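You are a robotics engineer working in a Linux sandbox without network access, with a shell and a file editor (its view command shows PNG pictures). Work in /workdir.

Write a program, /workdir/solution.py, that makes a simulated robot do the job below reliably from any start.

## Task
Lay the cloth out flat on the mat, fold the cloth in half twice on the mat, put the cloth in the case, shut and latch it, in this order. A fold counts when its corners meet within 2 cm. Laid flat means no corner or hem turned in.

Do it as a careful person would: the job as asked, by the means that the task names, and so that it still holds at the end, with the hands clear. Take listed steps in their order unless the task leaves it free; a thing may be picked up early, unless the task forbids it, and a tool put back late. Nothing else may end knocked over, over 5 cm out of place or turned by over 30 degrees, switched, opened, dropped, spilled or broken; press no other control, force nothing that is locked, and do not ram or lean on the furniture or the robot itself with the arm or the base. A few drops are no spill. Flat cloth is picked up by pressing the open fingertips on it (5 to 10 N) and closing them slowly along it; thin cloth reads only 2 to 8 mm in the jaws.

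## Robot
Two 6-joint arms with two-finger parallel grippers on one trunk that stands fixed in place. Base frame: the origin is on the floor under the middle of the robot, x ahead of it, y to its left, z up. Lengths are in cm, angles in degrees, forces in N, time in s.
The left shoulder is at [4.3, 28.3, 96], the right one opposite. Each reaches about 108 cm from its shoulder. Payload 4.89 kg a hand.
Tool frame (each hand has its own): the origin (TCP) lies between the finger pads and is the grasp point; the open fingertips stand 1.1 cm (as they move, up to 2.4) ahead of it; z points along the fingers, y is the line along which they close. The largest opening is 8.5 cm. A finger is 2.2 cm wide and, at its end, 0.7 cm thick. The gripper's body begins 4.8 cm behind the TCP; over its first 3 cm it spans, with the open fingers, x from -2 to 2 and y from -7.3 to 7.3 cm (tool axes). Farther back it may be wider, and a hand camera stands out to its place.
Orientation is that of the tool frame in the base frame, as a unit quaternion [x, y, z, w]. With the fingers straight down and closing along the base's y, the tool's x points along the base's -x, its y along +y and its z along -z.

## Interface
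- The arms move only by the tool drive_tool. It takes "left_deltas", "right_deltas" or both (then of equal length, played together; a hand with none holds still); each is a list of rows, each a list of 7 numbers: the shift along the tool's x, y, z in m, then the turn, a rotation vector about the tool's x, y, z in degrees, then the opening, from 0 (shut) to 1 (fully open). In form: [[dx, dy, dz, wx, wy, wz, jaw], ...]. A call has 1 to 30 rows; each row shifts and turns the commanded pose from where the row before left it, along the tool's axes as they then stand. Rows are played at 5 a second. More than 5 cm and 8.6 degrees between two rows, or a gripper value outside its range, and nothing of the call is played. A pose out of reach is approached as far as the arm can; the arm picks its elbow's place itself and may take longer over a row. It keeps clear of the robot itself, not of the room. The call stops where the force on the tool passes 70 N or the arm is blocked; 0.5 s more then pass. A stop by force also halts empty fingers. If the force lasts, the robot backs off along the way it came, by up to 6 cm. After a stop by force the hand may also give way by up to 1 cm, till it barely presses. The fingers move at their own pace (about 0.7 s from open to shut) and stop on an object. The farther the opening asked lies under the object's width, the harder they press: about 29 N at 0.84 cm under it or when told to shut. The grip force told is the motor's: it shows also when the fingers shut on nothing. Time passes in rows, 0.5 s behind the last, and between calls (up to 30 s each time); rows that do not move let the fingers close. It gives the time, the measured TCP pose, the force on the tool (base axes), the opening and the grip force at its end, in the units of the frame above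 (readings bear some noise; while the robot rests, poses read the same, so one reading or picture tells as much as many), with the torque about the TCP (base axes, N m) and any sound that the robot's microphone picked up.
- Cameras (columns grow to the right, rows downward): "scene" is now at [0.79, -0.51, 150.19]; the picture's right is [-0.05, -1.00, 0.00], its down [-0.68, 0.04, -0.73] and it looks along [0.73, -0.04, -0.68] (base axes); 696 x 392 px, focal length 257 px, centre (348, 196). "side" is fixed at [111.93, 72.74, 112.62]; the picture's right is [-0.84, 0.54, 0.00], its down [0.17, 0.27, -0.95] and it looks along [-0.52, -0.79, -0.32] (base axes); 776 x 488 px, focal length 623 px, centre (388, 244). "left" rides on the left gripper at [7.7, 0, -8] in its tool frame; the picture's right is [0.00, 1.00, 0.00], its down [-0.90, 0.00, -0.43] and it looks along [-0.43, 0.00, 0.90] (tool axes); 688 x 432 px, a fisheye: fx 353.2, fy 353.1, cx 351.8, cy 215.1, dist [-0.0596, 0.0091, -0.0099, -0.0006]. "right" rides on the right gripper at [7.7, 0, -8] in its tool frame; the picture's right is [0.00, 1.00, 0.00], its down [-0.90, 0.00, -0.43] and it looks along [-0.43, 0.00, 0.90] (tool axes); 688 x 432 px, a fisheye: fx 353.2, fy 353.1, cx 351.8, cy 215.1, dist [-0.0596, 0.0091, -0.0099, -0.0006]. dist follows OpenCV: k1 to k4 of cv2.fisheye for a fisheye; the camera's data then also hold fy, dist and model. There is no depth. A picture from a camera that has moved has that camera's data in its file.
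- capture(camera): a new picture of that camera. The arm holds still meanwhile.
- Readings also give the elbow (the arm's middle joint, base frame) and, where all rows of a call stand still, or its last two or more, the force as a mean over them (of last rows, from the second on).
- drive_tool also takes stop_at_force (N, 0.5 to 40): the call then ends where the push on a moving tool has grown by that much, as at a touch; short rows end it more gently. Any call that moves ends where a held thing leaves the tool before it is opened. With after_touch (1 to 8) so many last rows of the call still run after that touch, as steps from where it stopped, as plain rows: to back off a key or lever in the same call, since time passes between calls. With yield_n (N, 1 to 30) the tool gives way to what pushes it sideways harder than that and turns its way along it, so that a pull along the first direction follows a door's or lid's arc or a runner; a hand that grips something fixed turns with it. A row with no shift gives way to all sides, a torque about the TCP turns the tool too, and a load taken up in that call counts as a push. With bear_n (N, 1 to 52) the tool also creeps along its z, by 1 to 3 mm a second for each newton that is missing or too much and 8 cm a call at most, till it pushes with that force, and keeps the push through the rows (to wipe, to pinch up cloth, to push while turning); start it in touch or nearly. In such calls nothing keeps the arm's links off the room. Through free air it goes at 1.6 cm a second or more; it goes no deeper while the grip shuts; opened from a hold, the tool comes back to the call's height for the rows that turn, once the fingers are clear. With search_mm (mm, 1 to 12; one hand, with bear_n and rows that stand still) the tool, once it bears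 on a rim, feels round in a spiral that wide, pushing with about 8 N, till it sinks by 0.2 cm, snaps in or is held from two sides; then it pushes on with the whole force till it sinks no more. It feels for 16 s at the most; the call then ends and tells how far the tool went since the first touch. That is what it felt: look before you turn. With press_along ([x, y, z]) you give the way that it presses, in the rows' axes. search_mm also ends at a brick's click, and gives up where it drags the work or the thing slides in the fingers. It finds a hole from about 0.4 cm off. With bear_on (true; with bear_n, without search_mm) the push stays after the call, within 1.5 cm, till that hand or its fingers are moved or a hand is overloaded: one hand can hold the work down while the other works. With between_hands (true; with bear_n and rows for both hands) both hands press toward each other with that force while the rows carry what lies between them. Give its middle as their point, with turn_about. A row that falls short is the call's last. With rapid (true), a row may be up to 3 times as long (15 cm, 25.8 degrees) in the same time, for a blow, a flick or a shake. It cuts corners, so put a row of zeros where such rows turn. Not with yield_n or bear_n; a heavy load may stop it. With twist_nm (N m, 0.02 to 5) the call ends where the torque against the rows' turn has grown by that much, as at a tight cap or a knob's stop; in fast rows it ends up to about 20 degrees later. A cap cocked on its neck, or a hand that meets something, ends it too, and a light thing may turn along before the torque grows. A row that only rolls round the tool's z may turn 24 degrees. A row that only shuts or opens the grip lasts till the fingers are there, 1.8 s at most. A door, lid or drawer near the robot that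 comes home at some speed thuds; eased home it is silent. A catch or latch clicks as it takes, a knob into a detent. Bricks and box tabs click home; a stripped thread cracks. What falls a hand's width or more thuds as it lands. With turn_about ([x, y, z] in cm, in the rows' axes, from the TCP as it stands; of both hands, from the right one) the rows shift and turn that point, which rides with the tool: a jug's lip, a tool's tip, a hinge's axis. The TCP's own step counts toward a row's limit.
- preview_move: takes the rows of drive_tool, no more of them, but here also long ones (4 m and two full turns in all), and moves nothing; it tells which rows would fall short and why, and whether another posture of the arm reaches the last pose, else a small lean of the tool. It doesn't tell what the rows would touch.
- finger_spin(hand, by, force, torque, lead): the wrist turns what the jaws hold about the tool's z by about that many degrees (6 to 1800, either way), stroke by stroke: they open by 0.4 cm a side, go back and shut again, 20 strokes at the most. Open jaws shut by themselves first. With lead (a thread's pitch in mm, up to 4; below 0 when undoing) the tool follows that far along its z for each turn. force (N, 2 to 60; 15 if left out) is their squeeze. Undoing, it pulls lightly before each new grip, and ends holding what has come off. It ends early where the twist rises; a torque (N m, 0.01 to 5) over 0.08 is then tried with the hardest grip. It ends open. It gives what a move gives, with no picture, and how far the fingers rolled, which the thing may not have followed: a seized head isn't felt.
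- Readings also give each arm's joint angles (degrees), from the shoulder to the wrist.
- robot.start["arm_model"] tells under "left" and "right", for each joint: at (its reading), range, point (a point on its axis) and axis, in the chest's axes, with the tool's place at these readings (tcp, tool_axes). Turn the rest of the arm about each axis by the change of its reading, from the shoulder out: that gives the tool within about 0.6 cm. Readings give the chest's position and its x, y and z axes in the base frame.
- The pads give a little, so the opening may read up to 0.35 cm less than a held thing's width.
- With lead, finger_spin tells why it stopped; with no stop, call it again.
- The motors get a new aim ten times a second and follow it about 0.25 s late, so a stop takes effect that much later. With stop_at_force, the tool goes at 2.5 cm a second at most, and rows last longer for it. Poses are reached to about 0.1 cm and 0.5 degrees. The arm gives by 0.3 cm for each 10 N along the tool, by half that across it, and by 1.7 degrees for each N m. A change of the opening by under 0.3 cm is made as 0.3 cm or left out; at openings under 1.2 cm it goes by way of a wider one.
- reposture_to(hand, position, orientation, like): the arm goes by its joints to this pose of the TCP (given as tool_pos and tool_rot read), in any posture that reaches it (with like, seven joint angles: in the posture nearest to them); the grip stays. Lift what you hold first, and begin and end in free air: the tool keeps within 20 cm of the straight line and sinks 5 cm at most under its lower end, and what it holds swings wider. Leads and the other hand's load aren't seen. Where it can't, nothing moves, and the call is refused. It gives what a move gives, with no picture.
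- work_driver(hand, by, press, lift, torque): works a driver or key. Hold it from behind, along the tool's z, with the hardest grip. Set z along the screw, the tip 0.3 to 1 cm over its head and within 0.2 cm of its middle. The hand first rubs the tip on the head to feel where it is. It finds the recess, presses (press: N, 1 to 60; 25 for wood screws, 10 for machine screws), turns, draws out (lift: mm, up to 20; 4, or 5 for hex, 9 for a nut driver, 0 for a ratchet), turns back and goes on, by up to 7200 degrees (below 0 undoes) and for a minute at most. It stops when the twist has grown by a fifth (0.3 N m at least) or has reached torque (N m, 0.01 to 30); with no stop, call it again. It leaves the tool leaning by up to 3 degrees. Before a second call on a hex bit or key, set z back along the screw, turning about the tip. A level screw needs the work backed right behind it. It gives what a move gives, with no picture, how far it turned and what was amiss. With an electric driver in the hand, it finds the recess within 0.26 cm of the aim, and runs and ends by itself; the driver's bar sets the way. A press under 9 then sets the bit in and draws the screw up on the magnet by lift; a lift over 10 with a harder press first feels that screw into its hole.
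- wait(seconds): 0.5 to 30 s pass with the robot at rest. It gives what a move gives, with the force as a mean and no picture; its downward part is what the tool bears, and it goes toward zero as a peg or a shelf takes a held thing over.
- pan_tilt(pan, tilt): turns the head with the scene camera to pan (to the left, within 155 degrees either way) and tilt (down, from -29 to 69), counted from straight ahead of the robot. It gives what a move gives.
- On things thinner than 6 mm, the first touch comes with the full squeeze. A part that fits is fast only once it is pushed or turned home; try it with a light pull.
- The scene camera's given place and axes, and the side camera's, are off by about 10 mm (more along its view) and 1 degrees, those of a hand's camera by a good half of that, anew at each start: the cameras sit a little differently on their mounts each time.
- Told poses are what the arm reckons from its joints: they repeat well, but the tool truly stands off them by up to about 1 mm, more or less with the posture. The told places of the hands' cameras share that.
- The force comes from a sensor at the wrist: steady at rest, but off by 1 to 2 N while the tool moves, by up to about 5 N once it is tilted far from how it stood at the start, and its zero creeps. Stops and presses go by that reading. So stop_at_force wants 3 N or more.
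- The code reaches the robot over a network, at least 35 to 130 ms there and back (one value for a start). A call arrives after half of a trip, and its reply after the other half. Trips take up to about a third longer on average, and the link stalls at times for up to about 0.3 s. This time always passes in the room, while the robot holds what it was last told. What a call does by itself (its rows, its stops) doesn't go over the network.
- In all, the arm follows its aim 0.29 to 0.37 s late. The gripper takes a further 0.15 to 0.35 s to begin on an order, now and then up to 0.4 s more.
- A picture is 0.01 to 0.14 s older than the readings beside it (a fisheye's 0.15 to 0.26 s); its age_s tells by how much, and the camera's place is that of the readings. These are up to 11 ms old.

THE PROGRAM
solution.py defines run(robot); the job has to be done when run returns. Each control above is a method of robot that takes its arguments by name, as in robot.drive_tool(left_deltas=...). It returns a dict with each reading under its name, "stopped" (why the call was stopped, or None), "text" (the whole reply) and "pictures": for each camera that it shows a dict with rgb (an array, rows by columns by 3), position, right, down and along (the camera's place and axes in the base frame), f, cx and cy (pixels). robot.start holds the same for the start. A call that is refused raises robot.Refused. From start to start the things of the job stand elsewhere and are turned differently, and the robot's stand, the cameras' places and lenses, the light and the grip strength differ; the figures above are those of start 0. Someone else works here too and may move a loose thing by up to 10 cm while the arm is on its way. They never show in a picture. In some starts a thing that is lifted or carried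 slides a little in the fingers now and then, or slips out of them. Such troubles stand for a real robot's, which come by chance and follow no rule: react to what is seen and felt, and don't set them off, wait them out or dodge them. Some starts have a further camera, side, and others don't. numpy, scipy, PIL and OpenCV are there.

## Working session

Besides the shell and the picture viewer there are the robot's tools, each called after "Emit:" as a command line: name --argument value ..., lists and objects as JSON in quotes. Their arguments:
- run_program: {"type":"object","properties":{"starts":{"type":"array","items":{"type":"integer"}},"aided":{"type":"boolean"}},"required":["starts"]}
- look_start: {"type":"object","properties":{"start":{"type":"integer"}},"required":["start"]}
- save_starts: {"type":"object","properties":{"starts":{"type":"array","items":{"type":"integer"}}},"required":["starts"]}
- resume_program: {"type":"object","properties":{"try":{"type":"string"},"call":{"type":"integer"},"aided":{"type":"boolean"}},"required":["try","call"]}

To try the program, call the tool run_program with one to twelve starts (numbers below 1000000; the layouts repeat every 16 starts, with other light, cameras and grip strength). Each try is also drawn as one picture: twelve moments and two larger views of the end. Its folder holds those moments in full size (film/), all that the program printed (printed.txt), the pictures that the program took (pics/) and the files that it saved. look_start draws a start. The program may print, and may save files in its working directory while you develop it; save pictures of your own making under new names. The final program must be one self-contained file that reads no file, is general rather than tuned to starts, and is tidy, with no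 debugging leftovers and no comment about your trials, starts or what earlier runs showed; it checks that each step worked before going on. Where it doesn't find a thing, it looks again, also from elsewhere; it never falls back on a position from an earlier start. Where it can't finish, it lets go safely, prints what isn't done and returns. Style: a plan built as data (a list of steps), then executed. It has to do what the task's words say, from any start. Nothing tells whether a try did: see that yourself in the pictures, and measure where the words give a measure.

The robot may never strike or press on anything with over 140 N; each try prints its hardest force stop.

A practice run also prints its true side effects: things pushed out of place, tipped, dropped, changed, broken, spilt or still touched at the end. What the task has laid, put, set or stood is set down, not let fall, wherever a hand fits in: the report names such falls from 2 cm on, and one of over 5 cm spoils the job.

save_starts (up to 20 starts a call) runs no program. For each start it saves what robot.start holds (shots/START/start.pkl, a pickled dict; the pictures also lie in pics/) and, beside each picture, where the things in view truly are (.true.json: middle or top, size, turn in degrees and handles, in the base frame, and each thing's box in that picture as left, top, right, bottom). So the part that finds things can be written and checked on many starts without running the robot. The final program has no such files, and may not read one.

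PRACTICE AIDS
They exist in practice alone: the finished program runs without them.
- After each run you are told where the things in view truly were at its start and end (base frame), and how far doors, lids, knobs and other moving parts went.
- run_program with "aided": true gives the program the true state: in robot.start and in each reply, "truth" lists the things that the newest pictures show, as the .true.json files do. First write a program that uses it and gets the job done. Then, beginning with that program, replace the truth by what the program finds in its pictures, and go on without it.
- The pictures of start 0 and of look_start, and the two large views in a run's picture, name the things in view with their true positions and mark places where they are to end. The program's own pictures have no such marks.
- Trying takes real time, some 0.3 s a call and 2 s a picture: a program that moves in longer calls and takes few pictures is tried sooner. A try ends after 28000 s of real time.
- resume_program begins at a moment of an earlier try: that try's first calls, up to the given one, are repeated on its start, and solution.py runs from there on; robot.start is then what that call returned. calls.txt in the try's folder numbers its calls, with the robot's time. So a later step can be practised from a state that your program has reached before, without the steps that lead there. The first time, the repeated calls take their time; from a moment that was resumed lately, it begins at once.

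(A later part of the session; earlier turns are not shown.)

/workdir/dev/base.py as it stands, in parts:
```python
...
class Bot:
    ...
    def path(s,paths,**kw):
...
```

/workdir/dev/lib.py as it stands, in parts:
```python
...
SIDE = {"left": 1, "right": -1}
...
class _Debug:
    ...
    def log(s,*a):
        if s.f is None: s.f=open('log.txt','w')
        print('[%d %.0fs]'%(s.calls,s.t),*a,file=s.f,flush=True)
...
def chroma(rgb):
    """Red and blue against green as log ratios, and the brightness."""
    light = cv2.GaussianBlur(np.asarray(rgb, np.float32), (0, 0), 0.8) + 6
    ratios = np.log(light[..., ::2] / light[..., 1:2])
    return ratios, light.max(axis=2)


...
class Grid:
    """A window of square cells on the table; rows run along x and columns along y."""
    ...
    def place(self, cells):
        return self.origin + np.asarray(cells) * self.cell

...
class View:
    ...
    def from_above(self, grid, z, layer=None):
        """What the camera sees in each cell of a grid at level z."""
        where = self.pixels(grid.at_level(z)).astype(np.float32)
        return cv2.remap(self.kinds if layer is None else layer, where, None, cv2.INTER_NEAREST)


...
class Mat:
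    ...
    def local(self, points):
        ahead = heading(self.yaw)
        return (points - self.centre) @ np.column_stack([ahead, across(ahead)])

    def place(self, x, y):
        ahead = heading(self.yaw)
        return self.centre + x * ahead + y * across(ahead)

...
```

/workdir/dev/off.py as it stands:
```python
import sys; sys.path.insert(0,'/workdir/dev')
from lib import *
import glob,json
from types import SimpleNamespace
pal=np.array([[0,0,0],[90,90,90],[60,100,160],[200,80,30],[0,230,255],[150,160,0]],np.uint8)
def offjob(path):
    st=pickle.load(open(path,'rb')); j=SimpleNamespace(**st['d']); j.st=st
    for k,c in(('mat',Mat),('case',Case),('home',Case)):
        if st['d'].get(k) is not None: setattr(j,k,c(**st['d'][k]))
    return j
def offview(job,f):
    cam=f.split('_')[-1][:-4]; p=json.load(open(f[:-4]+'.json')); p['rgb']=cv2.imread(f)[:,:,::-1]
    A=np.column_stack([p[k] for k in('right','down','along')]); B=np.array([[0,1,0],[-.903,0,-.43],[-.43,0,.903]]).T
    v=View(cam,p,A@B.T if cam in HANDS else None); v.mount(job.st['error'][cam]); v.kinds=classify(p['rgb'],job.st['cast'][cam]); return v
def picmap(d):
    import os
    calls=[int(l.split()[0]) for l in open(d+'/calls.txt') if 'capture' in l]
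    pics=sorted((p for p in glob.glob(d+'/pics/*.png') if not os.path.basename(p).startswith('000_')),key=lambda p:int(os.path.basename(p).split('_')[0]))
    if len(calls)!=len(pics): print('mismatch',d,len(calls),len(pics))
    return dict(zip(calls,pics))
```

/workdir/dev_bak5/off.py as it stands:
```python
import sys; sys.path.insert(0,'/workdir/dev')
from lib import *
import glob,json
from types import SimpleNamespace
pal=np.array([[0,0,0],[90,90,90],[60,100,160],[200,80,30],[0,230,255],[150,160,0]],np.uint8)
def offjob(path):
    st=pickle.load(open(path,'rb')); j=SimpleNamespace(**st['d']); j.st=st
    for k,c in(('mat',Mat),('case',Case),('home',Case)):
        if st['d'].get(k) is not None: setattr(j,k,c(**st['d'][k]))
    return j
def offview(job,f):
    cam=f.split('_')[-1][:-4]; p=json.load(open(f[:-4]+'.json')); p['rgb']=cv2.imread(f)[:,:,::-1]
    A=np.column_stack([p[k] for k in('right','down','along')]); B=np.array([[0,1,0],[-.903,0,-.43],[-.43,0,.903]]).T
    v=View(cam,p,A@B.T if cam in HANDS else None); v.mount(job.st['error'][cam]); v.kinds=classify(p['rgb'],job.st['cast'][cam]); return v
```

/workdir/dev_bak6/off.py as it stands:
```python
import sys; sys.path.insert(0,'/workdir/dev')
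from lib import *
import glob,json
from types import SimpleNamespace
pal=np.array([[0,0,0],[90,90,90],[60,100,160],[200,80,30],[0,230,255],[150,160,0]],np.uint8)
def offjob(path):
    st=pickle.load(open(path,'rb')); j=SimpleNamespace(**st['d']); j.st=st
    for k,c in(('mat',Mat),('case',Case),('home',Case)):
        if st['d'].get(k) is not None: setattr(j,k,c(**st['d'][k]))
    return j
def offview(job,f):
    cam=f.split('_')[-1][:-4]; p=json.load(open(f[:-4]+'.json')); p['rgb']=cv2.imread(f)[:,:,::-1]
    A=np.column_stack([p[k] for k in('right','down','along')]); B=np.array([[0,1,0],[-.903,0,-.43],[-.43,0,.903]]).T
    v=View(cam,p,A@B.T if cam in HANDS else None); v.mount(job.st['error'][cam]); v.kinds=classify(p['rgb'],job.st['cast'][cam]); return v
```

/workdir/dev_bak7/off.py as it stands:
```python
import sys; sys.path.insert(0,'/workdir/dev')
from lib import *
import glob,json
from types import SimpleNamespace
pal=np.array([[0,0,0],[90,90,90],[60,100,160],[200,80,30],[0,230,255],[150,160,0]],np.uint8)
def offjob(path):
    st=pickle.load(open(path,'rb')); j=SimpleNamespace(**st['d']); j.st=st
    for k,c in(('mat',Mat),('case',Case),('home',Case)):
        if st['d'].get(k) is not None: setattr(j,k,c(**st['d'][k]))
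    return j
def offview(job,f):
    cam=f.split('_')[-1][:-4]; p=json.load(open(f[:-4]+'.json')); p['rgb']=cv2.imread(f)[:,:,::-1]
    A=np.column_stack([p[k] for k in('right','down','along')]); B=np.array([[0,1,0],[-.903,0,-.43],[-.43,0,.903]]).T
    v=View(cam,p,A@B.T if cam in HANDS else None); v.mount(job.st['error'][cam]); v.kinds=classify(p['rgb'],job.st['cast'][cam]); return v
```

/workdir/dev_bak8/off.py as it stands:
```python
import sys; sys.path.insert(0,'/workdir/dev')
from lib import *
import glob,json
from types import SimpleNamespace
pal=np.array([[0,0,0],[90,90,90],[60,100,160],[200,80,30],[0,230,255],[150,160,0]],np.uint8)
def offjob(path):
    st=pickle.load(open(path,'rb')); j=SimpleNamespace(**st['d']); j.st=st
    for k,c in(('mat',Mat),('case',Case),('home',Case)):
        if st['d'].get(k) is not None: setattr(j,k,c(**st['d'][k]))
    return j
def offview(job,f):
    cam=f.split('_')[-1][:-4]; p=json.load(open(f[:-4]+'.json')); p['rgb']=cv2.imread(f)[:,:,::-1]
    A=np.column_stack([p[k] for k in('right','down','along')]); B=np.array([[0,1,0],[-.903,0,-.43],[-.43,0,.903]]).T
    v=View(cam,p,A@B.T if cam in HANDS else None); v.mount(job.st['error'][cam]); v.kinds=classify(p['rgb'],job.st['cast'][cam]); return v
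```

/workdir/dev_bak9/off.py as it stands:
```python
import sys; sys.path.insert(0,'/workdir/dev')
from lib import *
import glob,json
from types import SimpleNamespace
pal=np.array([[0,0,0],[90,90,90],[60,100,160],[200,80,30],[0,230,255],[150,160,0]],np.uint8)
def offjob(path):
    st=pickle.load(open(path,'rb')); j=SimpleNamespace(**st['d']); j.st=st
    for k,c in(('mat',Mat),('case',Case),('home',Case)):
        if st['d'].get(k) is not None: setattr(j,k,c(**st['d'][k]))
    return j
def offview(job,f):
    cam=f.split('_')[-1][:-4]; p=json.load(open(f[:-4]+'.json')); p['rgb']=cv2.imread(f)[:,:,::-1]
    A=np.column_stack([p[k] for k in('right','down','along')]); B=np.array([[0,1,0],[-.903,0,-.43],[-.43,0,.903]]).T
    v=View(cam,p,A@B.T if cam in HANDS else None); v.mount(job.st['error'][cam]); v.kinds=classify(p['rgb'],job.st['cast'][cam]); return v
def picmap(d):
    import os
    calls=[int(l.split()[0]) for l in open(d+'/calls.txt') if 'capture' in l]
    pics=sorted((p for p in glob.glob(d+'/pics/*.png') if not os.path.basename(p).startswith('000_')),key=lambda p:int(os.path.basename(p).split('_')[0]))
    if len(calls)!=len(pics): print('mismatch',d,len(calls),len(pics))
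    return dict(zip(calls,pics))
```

View /tmp/m.png

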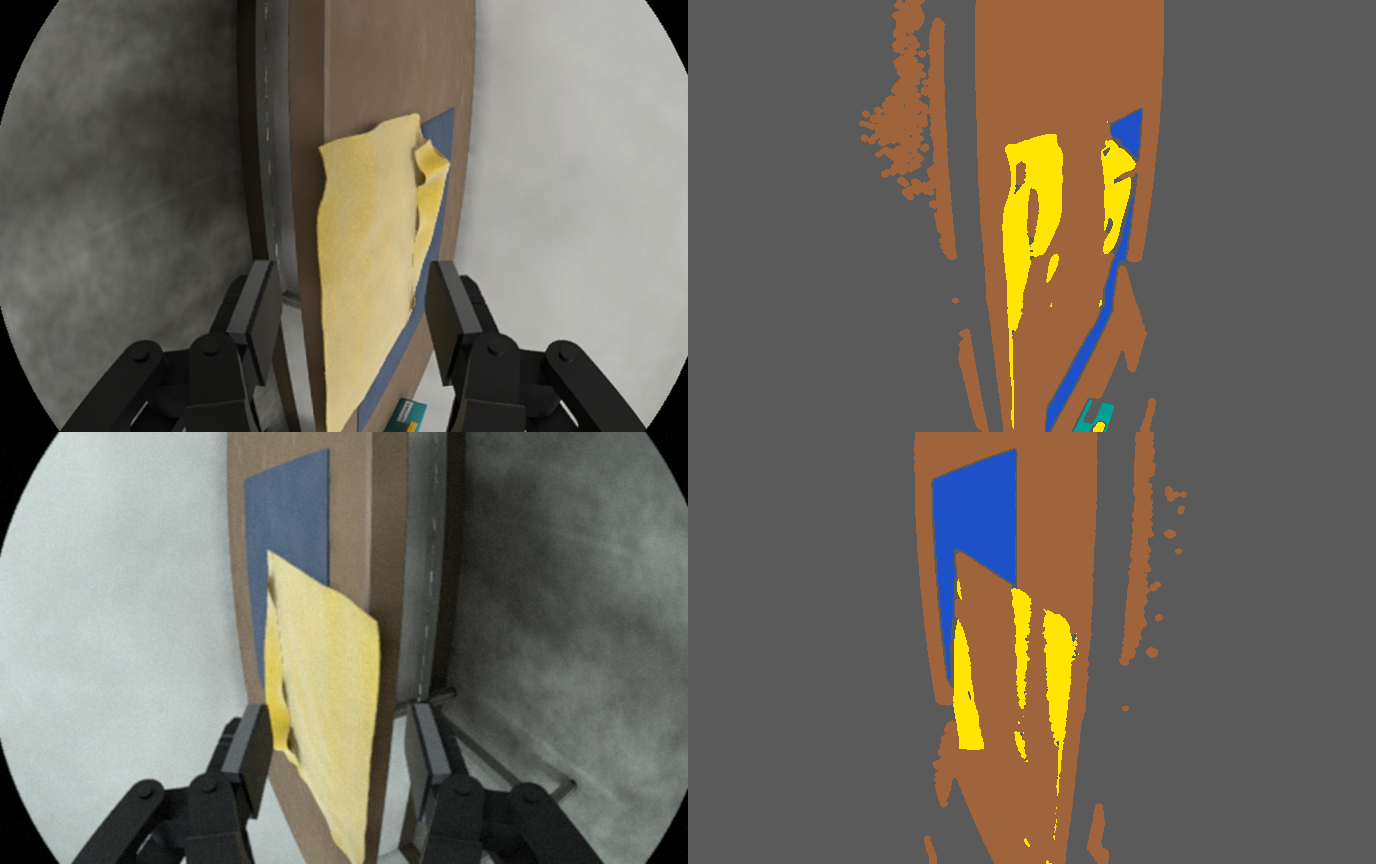

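```bash
cd /workdir/dev; cat > /tmp/t2.py <<'EOF'
import sys; sys.path.insert(0,'/workdir/dev')
from off import *
import re,os
out=[]
for d in sorted(glob.glob('/workdir/runs/10[234]_*')+glob.glob('/workdir/runs/096_*')):
    sts=sorted(glob.glob(d+'/state_3_*.pkl'))
    if not sts: continue
    job=offjob(sts[0]); pics=picmap(d); last=[]; done=set()
    for l in open(d+'/log.txt'):
        m=re.match(r'\[(\d+) .*?view (\w+)',l)
        if m: last.append(int(m[1]))
        if '_brink' in l and last[-1] not in done and len(done)<3:
            done.add(last[-1]); f=pics.get(last[-1])
            if not f or not os.path.exists(f): continue
            v=offview(job,f); r,b=chroma(v.picture['rgb']); r=r-job.st['cast'][v.camera]
            p=v.position; y=job.mat.local(p[:2])[1]
            s=SIDE[v.camera]
            def samp(y0):
                g=Grid(job.mat.place(job.brink+2.5,y0),(3.5,3),0.1); R=v.from_above(g,74.1,r).reshape(-1,2); B=v.from_above(g,74.1,b).ravel()
                return R,B
            Rt,Bt=samp(y+s*1); Rc,Bc=samp(y-s*9.5)
            out.append((np.percentile(Rc[:,1],80),d[-12:],last[-1],np.median(Rt,0),np.percentile(Rt.sum(1),2),np.median(Bt),np.median(Rc,0),np.percentile(Rc.sum(1),90),np.median(Bc)))
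out.sort(key=lambda o:-o[0])
for o in out[:45]: print('%.2f'%o[0],o[1],o[2],'table',o[3],'sum2%% %.2f B %.0f'%o[4:6],'cloth',o[6],'sum90%% %.2f B %.0f'%o[7:9])
T=np.array([o[4] for o in out]); print(len(out),'table sum 2% percentiles',np.percentile(T,[1,5,25,50]))
print('ratio',np.percentile([o[8]/o[5] for o in out],[1,5,25,50,75]))
EOF
python3 /tmp/t2.py
```

```text
-0.24 /103_start96 200 table [0. 0.] sum2% 0.00 B 0 cloth [ 0.15 -0.43] sum90% -0.03 B 158
-0.25 /096_start58 228 table [0. 0.] sum2% 0.00 B 0 cloth [ 0.17 -0.49] sum90% -0.04 B 170
-0.25 /102_start82 231 table [0. 0.] sum2% 0.00 B 0 cloth [ 0.15 -0.52] sum90% -0.03 B 164
-0.26 /102_start87 238 table [0. 0.] sum2% 0.00 B 0 cloth [ 0.15 -0.39] sum90% -0.04 B 213
-0.28 104_start112 142 table [ 0.18 -0.21] sum2% -0.07 B 107 cloth [ 0.2  -0.75] sum90% -0.02 B 72
-0.34 /103_start98 151 table [ 0.19 -0.24] sum2% -0.06 B 158 cloth [ 0.12 -0.41] sum90% -0.22 B 242
-0.34 104_start123 171 table [ 0.18 -0.22] sum2% -0.06 B 145 cloth [ 0.13 -0.47] sum90% -0.21 B 232
-0.34 104_start114 461 table [0. 0.] sum2% 0.00 B 0 cloth [ 0.16 -0.52] sum90% -0.17 B 187
-0.34 /103_start98 201 table [0. 0.] sum2% 0.00 B 0 cloth [ 0.11 -0.39] sum90% -0.24 B 257
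-0.35 104_start122 304 table [ 0.19 -0.23] sum2% -0.07 B 145 cloth [ 0.14 -0.49] sum90% -0.21 B 220
-0.35 103_start103 218 table [0. 0.] sum2% 0.00 B 0 cloth [ 0.13 -0.46] sum90% -0.22 B 192
-0.35 104_start123 162 table [ 0.19 -0.22] sum2% -0.06 B 131 cloth [ 0.13 -0.5 ] sum90% -0.21 B 210
-0.36 104_start127 142 table [ 0.18 -0.22] sum2% -0.05 B 123 cloth [ 0.12 -0.43] sum90% -0.21 B 207
-0.36 /102_start86 203 table [ 0.19 -0.22] sum2% -0.07 B 132 cloth [ 0.13 -0.48] sum90% -0.24 B 209
-0.36 104_start122 295 table [ 0.18 -0.22] sum2% -0.06 B 131 cloth [ 0.14 -0.51] sum90% -0.22 B 202
-0.37 103_start108 236 table [ 0.18 -0.21] sum2% -0.04 B 132 cloth [ 0.12 -0.43] sum90% -0.24 B 196
-0.37 103_start111 218 table [0. 0.] sum2% 0.00 B 0 cloth [ 0.14 -0.45] sum90% -0.19 B 186
-0.37 104_start112 160 table [0. 0.] sum2% -0.06 B 0 cloth [ 0.12 -0.43] sum90% -0.24 B 178
-0.37 /103_start97 239 table [ 0.19 -0.23] sum2% -0.05 B 144 cloth [ 0.14 -0.52] sum90% -0.23 B 233
-0.37 /102_start83 331 table [0. 0.] sum2% -0.05 B 0 cloth [ 0.13 -0.51] sum90% -0.25 B 209
-0.38 /096_start55 196 table [ 0.2  -0.24] sum2% -0.07 B 99 cloth [ 0.14 -0.51] sum90% -0.24 B 185
-0.38 103_start100 141 table [ 0.19 -0.23] sum2% -0.06 B 109 cloth [ 0.13 -0.46] sum90% -0.25 B 186
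-0.39 /102_start83 322 table [0. 0.] sum2% -0.05 B 0 cloth [ 0.14 -0.59] sum90% -0.25 B 199
-0.39 /102_start89 199 table [ 0.19 -0.22] sum2% -0.06 B 119 cloth [ 0.13 -0.43] sum90% -0.25 B 190
-0.39 /096_start55 187 table [ 0.2  -0.24] sum2% -0.07 B 99 cloth [ 0.14 -0.52] sum90% -0.26 B 186
-0.39 /096_start63 234 table [ 0.19 -0.24] sum2% -0.07 B 108 cloth [ 0.14 -0.52] sum90% -0.25 B 179
-0.39 /103_start97 179 table [ 0.19 -0.23] sum2% -0.05 B 146 cloth [ 0.15 -0.54] sum90% -0.24 B 237
-0.39 /102_start81 245 table [ 0.19 -0.23] sum2% -0.06 B 119 cloth [ 0.13 -0.5 ] sum90% -0.26 B 201
-0.39 /096_start53 226 table [ 0.19 -0.22] sum2% -0.05 B 122 cloth [ 0.13 -0.47] sum90% -0.27 B 184
-0.40 /096_start53 217 table [ 0.19 -0.22] sum2% -0.05 B 119 cloth [ 0.13 -0.47] sum90% -0.28 B 179
-0.40 103_start101 200 table [0. 0.] sum2% 0.00 B 0 cloth [ 0.13 -0.52] sum90% -0.27 B 199
-0.40 /102_start89 232 table [ 0.19 -0.22] sum2% -0.06 B 130 cloth [ 0.13 -0.44] sum90% -0.27 B 212
-0.40 104_start115 160 table [ 0.19 -0.23] sum2% -0.06 B 122 cloth [ 0.13 -0.46] sum90% -0.27 B 189
-0.41 104_start123 196 table [ 0.2  -0.24] sum2% -0.07 B 131 cloth [ 0.13 -0.48] sum90% -0.26 B 212
-0.41 /102_start82 181 table [ 0.2  -0.24] sum2% -0.06 B 101 cloth [ 0.13 -0.52] sum90% -0.27 B 169
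-0.41 /102_start89 208 table [ 0.19 -0.22] sum2% -0.06 B 129 cloth [ 0.13 -0.46] sum90% -0.27 B 206
-0.41 103_start100 191 table [0. 0.] sum2% 0.00 B 0 cloth [ 0.13 -0.47] sum90% -0.27 B 162
-0.41 /102_start85 202 table [ 0.19 -0.23] sum2% -0.06 B 112 cloth [ 0.15 -0.67] sum90% -0.27 B 184
-0.41 /102_start86 169 table [ 0.19 -0.23] sum2% -0.07 B 127 cloth [ 0.14 -0.54] sum90% -0.26 B 199
-0.41 104_start120 171 table [ 0.19 -0.22] sum2% -0.05 B 133 cloth [ 0.14 -0.52] sum90% -0.28 B 216
-0.41 /102_start81 305 table [0. 0.] sum2% 0.00 B 0 cloth [ 0.16 -0.55] sum90% -0.21 B 166
-0.41 104_start120 225 table [0. 0.] sum2% 0.00 B 0 cloth [ 0.13 -0.47] sum90% -0.27 B 203
-0.41 /103_start96 150 table [ 0.19 -0.23] sum2% -0.06 B 106 cloth [ 0.13 -0.49] sum90% -0.27 B 179
-0.41 104_start119 362 table [0. 0.] sum2% 0.00 B 0 cloth [ 0.13 -0.45] sum90% -0.28 B 181
-0.41 103_start107 191 table [0. 0.] sum2% 0.00 B 0 cloth [ 0.13 -0.46] sum90% -0.26 B 222
135 table sum 2% percentiles [-0.08 -0.07 -0.06 -0.05]
ratio [1.43 1.46 1.55 1.64 1.77]/tmp/t2.py:26: RuntimeWarning: divide by zero encountered in scalar divide
  print('ratio',np.percentile([o[8]/o[5] for o in out],[1,5,25,50,75]))
```

```bash
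cd /workdir/dev; ls; wc -l p*.py; cat p1_geometry.py p2_motion.py
```

```text
base.py
build.py
dbg.py
e30.py
e31.py
e32.py
e33.py
e34.py
e35.py
e36.py
e37.py
e38.py
e39.py
e40.py
e41.py
e42.py
e43.py
e44.py
e45.py
e46.py
e47.py
e48.py
e49.py
e50.py
e51.py
e52.py
e53.py
e54.py
e55.py
e56.py
e57.py
e58.py
e59.py
lib.py
lint.py
mont.py
off.py
old
p1_geometry.py
p2_motion.py
p3_vision.py
p4_survey.py
p5_shape.py
p6_grips.py
p7_spread.py
p8_fold.py
p9_case.py
rows.py
x_common.py
  187 p1_geometry.py
  102 p2_motion.py
  360 p3_vision.py
  132 p4_survey.py
  180 p5_shape.py
  275 p6_grips.py
  173 p7_spread.py
  243 p8_fold.py
  233 p9_case.py
 1885 total
"""Spread a cloth on the mat, fold it twice, put it in the case, shut and latch the case.

Lengths are in cm and angles in degrees, in the robot's base frame.  A hand's pose is the
vector (x, y, z, yaw, lean_x, lean_y): the place of the shut fingertips, the way from the
hand camera to the fingers (they close across it), and how far the fingers lean from straight down.
"""
from dataclasses import dataclass, replace

import cv2
import numpy as np
from scipy.optimize import least_squares
from scipy.spatial.transform import Rotation

HANDS = ("left", "right")
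SIDE = {"left": 1, "right": -1}
OTHER = {"left": "right", "right": "left"}
FULL_OPENING = 8.5
TIP = 2.5                      # shut fingertips ahead of the TCP
ROW_TIME = 0.2
TABLE_GUESS = 74.0             # only for the first look; the height is then felt


class Trouble(Exception):
    """A step did not come out as it should, and has to be tried again."""


# ---------------------------------------------------------------- geometry

def unit(vector):
    vector = np.asarray(vector, float)
    return vector / max(np.linalg.norm(vector), 1e-9)


def heading(angle):
    return np.array([np.cos(np.radians(angle)), np.sin(np.radians(angle))])


def bearing(vector):
    return float(np.degrees(np.arctan2(vector[1], vector[0])))


def wrap(angle, period=360.0):
    return (angle + period / 2) % period - period / 2


def across(vector):
    """The vector turned a quarter turn to the left."""
    return np.array([-vector[1], vector[0]])


def distance(a, b):
    return float(np.linalg.norm(np.asarray(a) - np.asarray(b)))


def pose(xy, z, yaw=0.0, lean=(0.0, 0.0)):
    return np.array([xy[0], xy[1], z, yaw, lean[0], lean[1]], float)


def shifted(hand_pose, x=0.0, y=0.0, z=0.0):
    return hand_pose + np.array([x, y, z, 0, 0, 0])


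def at_height(hand_pose, z):
    return shifted(hand_pose, z=z - hand_pose[2])


def tip_retreat(opening):
    """How far the open fingertips stand behind the shut ones."""
    return 1.4 * (opening / FULL_OPENING) ** 2.3


def lean_matrix(lean):
    return Rotation.from_rotvec([lean[1], -lean[0], 0], degrees=True).as_matrix()


def tool_frame(hand_pose):
    """TCP and tool axes of a pose."""
    c, s = heading(hand_pose[3])
    axes = lean_matrix(hand_pose[4:]) @ np.array([[-c, -s, 0], [-s, c, 0], [0, 0, -1]])
    return hand_pose[:3] - TIP * axes[:, 2], axes


def pose_of(tcp, axes):
    along = axes[:, 2]
    lean = unit(along[:2]) * np.degrees(np.arccos(np.clip(-along[2], -1, 1)))
    upright = lean_matrix(lean).T @ axes
    tip = tcp + TIP * along
    return pose(tip, tip[2], bearing(-upright[:, 0]), lean)


def edge_pose(tip, inward, along, lean, slant=0.0, opening=0.0, roll=0.0):
    """Jaws round a free edge with the lower fingertip at a point; they lean inward and slant along the edge."""
    c, s = heading(lean)
    down, up, along = np.append(s * inward, -c), np.append(c * inward, s), np.append(along, 0)
    c, s = heading(slant)
    z, x = c * down + s * along, s * down - c * along
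    c, s = heading(roll)
    up, x = c * up + s * x, c * x - s * up
    return pose_of(tip + opening / 2 * up + (tip_retreat(opening) - TIP) * z, np.column_stack([x, np.cross(z, x), z]))


def segment_distances(points, a, b):
    share = np.clip((points - a) @ (b - a) / max((b - a) @ (b - a), 1e-9), 0, 1)
    return np.linalg.norm(points - a - share[:, None] * (b - a), axis=1)


def outside_hull(points, corners):
    """How far each point lies outside the corners' convex hull (negative inside)."""
    hull = corners[cv2.convexHull(corners.astype(np.float32), returnPoints=False)[:, 0]]
    edges = np.roll(hull, -1, axis=0) - hull
    normals = np.column_stack([edges[:, 1], -edges[:, 0]])
    normals /= np.maximum(np.linalg.norm(normals, axis=1, keepdims=True), 1e-9)
    return (points @ normals.T - (hull * normals).sum(axis=1)).max(axis=1)


class Arm:
    """Reach and bulk of one arm, worked out from the robot's own model."""

    def __init__(self, hand, start):
        model = start["arm_model"][hand]
        point, axis = np.array(model["point"]), np.array(model["axis"])
        self.side = SIDE[hand]
        self.base = point[0] + start["chest position"]
        self.upper = np.linalg.norm(np.cross(point[3] - point[1], axis[1]))
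        self.fore = np.linalg.norm(np.cross(point[4] - point[3], axis[1]))
        self.offset = abs((point[5] - point[0]) @ axis[1])
        self.wrist = abs((point[6] - point[5]) @ axis[5])
        self.tool = abs((model["tcp"] - point[5]) @ axis[6])

    def joints(self, hand_pose):
        """The arm's heading, and the crossing points of its last three axes."""
        tcp, axes = tool_frame(hand_pose)
        last = tcp - self.tool * axes[:, 2]
        out = (last - self.base)[:2]
        turn = bearing(out) + self.side * np.degrees(np.arcsin(self.offset / np.linalg.norm(out)))
        lateral = np.append(across(heading(turn)), 0)
        middle = last - self.wrist * unit(np.cross(axes[:, 2], lateral))
        return turn, middle + self.side * self.offset * lateral, middle, last

    def slack(self, hand_pose):
        """How much farther the arm could stretch."""
        return self.upper + self.fore - distance(self.joints(hand_pose)[1], self.base)

    def can_roll(self, hand_pose):
        return abs(hand_pose[3] - self.joints(hand_pose)[0]) < 160 and abs(hand_pose[3]) < 176

    def can_follow(self, route):
        return all(self.slack(step) > 2.0 and self.can_roll(step) for step in route)

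    def within_reach(self, hand_pose, way=None):
        """The pose, leant just enough to be reached: outward, or along the given way."""
        outward = unit(hand_pose[:2] - self.base[:2])
        way = outward if way is None else way * np.sign(way @ outward or 1)
        leant = hand_pose.copy()
        for _ in range(55):
            if self.slack(leant) > 2.0:
                break
            leant[4:] += way
        return leant

    def drawn_in(self, hand_pose):
        """The pose, moved toward the shoulder just enough to be reached as it is."""
        step = unit(self.base[:2] - hand_pose[:2])
        while self.slack(hand_pose) <= 2.0:
            hand_pose = shifted(hand_pose, *step)
        return hand_pose

    def clearance(self, hand_pose, points):
        """Least gap between the points and the arm, from the elbow to the gripper's body."""
        _, first, middle, last = self.joints(hand_pose)
        tcp, axes = tool_frame(hand_pose)
        span = min(distance(first, self.base), self.upper + self.fore - 0.01)
        line = unit(first - self.base)
        part = (span ** 2 + self.upper ** 2 - self.fore ** 2) / (2 * span)
        upward = unit(np.array([0, 0, 1]) - line[2] * line)
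        elbow = self.base + part * line + np.sqrt(self.upper ** 2 - part ** 2) * upward
        capsules = [
            (elbow, first, 4.5),
            (first + 2.5 * unit(first - middle), middle, 4.3),
            (middle + 2.5 * unit(middle - last), last, 4.3),
            (last - 2.5 * axes[:, 2], tcp - 12 * axes[:, 2], 4.3),
            (tcp + axes @ (0, -4, -7.5), tcp + axes @ (0, 4, -7.5), 2.8),
            (tcp + axes @ (4, 0, -12), tcp + axes @ (8.5, 0, -9.5), 2.8),
        ]
        return min(segment_distances(points, a, b).min() - radius for a, b, radius in capsules)


# ---------------------------------------------------------------- motion

class Hands:
    """Both hands: their latest readings and their moves."""

    def __init__(self, robot):
        self.robot = robot
        self.reading = robot.start
        self.arm = {hand: Arm(hand, robot.start) for hand in HANDS}
        self.opening = {hand: min(self.width(hand), FULL_OPENING) for hand in HANDS}
        self.empty = dict.fromkeys(HANDS, 0.0)     # what the jaws read when shut on nothing

    def frame(self, hand):
        return (np.array(self.reading[hand + "_tool_pos"], float),
                Rotation.from_quat(self.reading[hand + "_tool_rot"]).as_matrix())

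    def pose(self, hand):
        return pose_of(*self.frame(hand))

    def width(self, hand):
        return self.reading[hand + "_width"]

    def force(self, hand):
        return np.array(self.reading.get(hand + "_mean force", self.reading[hand + "_ft_force"]))

    def thickness(self, hand):
        return self.width(hand) - self.empty[hand]

    def holds(self, hand):
        return self.opening[hand] == 0 and self.thickness(hand) > 0.055

    def busy(self):
        return [hand for hand in HANDS if self.holds(hand)]

    def heard(self, sound):
        return any(line.startswith("heard") and sound in line for line in self.reading["text"].splitlines())

    def wait(self, seconds=0.5):
        self.reading = self.robot.wait(seconds=seconds)

    def play(self, tracks, openings=None, **options):
        """Drive the hands through equally long lists of poses; tell why that stopped, if it did."""
        rows = {}
        for hand, track in tracks.items():
            widths = np.broadcast_to((openings or self.opening).get(hand, self.opening[hand]), len(track))
            tcp, axes = self.frame(hand)
            rows[hand] = []
            for step, width in zip(track, widths):
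                new_tcp, new_axes = tool_frame(step)
                turn = Rotation.from_matrix(axes.T @ new_axes).as_rotvec(degrees=True)
                row = [*(axes.T @ (new_tcp - tcp) / 100), *turn, width / FULL_OPENING]
                rows[hand].append([float(value) for value in row])
                tcp, axes = new_tcp, new_axes
            self.opening[hand] = float(widths[-1])
        for first in range(0, len(track), 30):
            deltas = {hand + "_deltas": part[first:first + 30] for hand, part in rows.items()}
            self.reading = self.robot.drive_tool(**deltas, **options)
            DBG.drive(self, options)  #DBG
            if self.reading["stopped"]:
                return self.reading["stopped"]
        return None

    def trace(self, routes, speed=18.0, openings=None, **options):
        """Move smoothly from where the hands are through their routes (as many poses each)."""
        knots = {hand: np.array([self.pose(hand), *route]) for hand, route in routes.items()}
        legs = 1e-3
        for route in knots.values():
            steps = np.diff(route, axis=0)
            turn = np.abs(steps[:, 3]) + np.linalg.norm(steps[:, 4:], axis=1)
            legs = np.maximum(legs, np.maximum(np.linalg.norm(steps[:, :3], axis=1) / speed, turn / 36))
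        times = np.concatenate([[0], np.cumsum(legs)])
        count = int(np.ceil(times[-1] / ROW_TIME))
        pace = np.array([0.35, 0.7] + [1] * (count - 2) + [0.7, 0.35] if count > 2 else [1] * count)
        moments = np.cumsum(pace) / pace.sum() * times[-1]
        tracks = {hand: np.column_stack([np.interp(moments, times, column) for column in route.T])
                  for hand, route in knots.items()}
        return self.play(tracks, openings, **options)

    def go(self, routes, speed=18.0, openings=None):
        """Move through free air, leaning where the reach needs it, and make sure of arriving."""
        routes = {hand: [self.arm[hand].within_reach(step) for step in np.atleast_2d(route)]
                  for hand, route in routes.items()}
        for _ in range(2):
            stopped = self.trace(routes, speed, openings)
            if stopped and "left the tool" in stopped and not any(map(self.holds, routes)):
                continue
            routes = {hand: route[-1:] for hand, route in routes.items()}
            short = max(distance(self.pose(hand)[:3], route[0][:3]) for hand, route in routes.items())
            if stopped or not 0.8 < short < 4:
                break
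        if stopped or short > 1.5:
            raise Trouble(f"a hand did not get through ({stopped or 'fell short'})")

    def set_opening(self, openings):
        self.play({hand: [self.pose(hand)] for hand in openings}, openings)

    def touch(self, targets, force=4.0, speed=2.5):
        """Creep toward the targets until something is felt; tell whether it was."""
        routes = {hand: [target] for hand, target in targets.items()}
        return self.trace(routes, speed, stop_at_force=force) is not None
```

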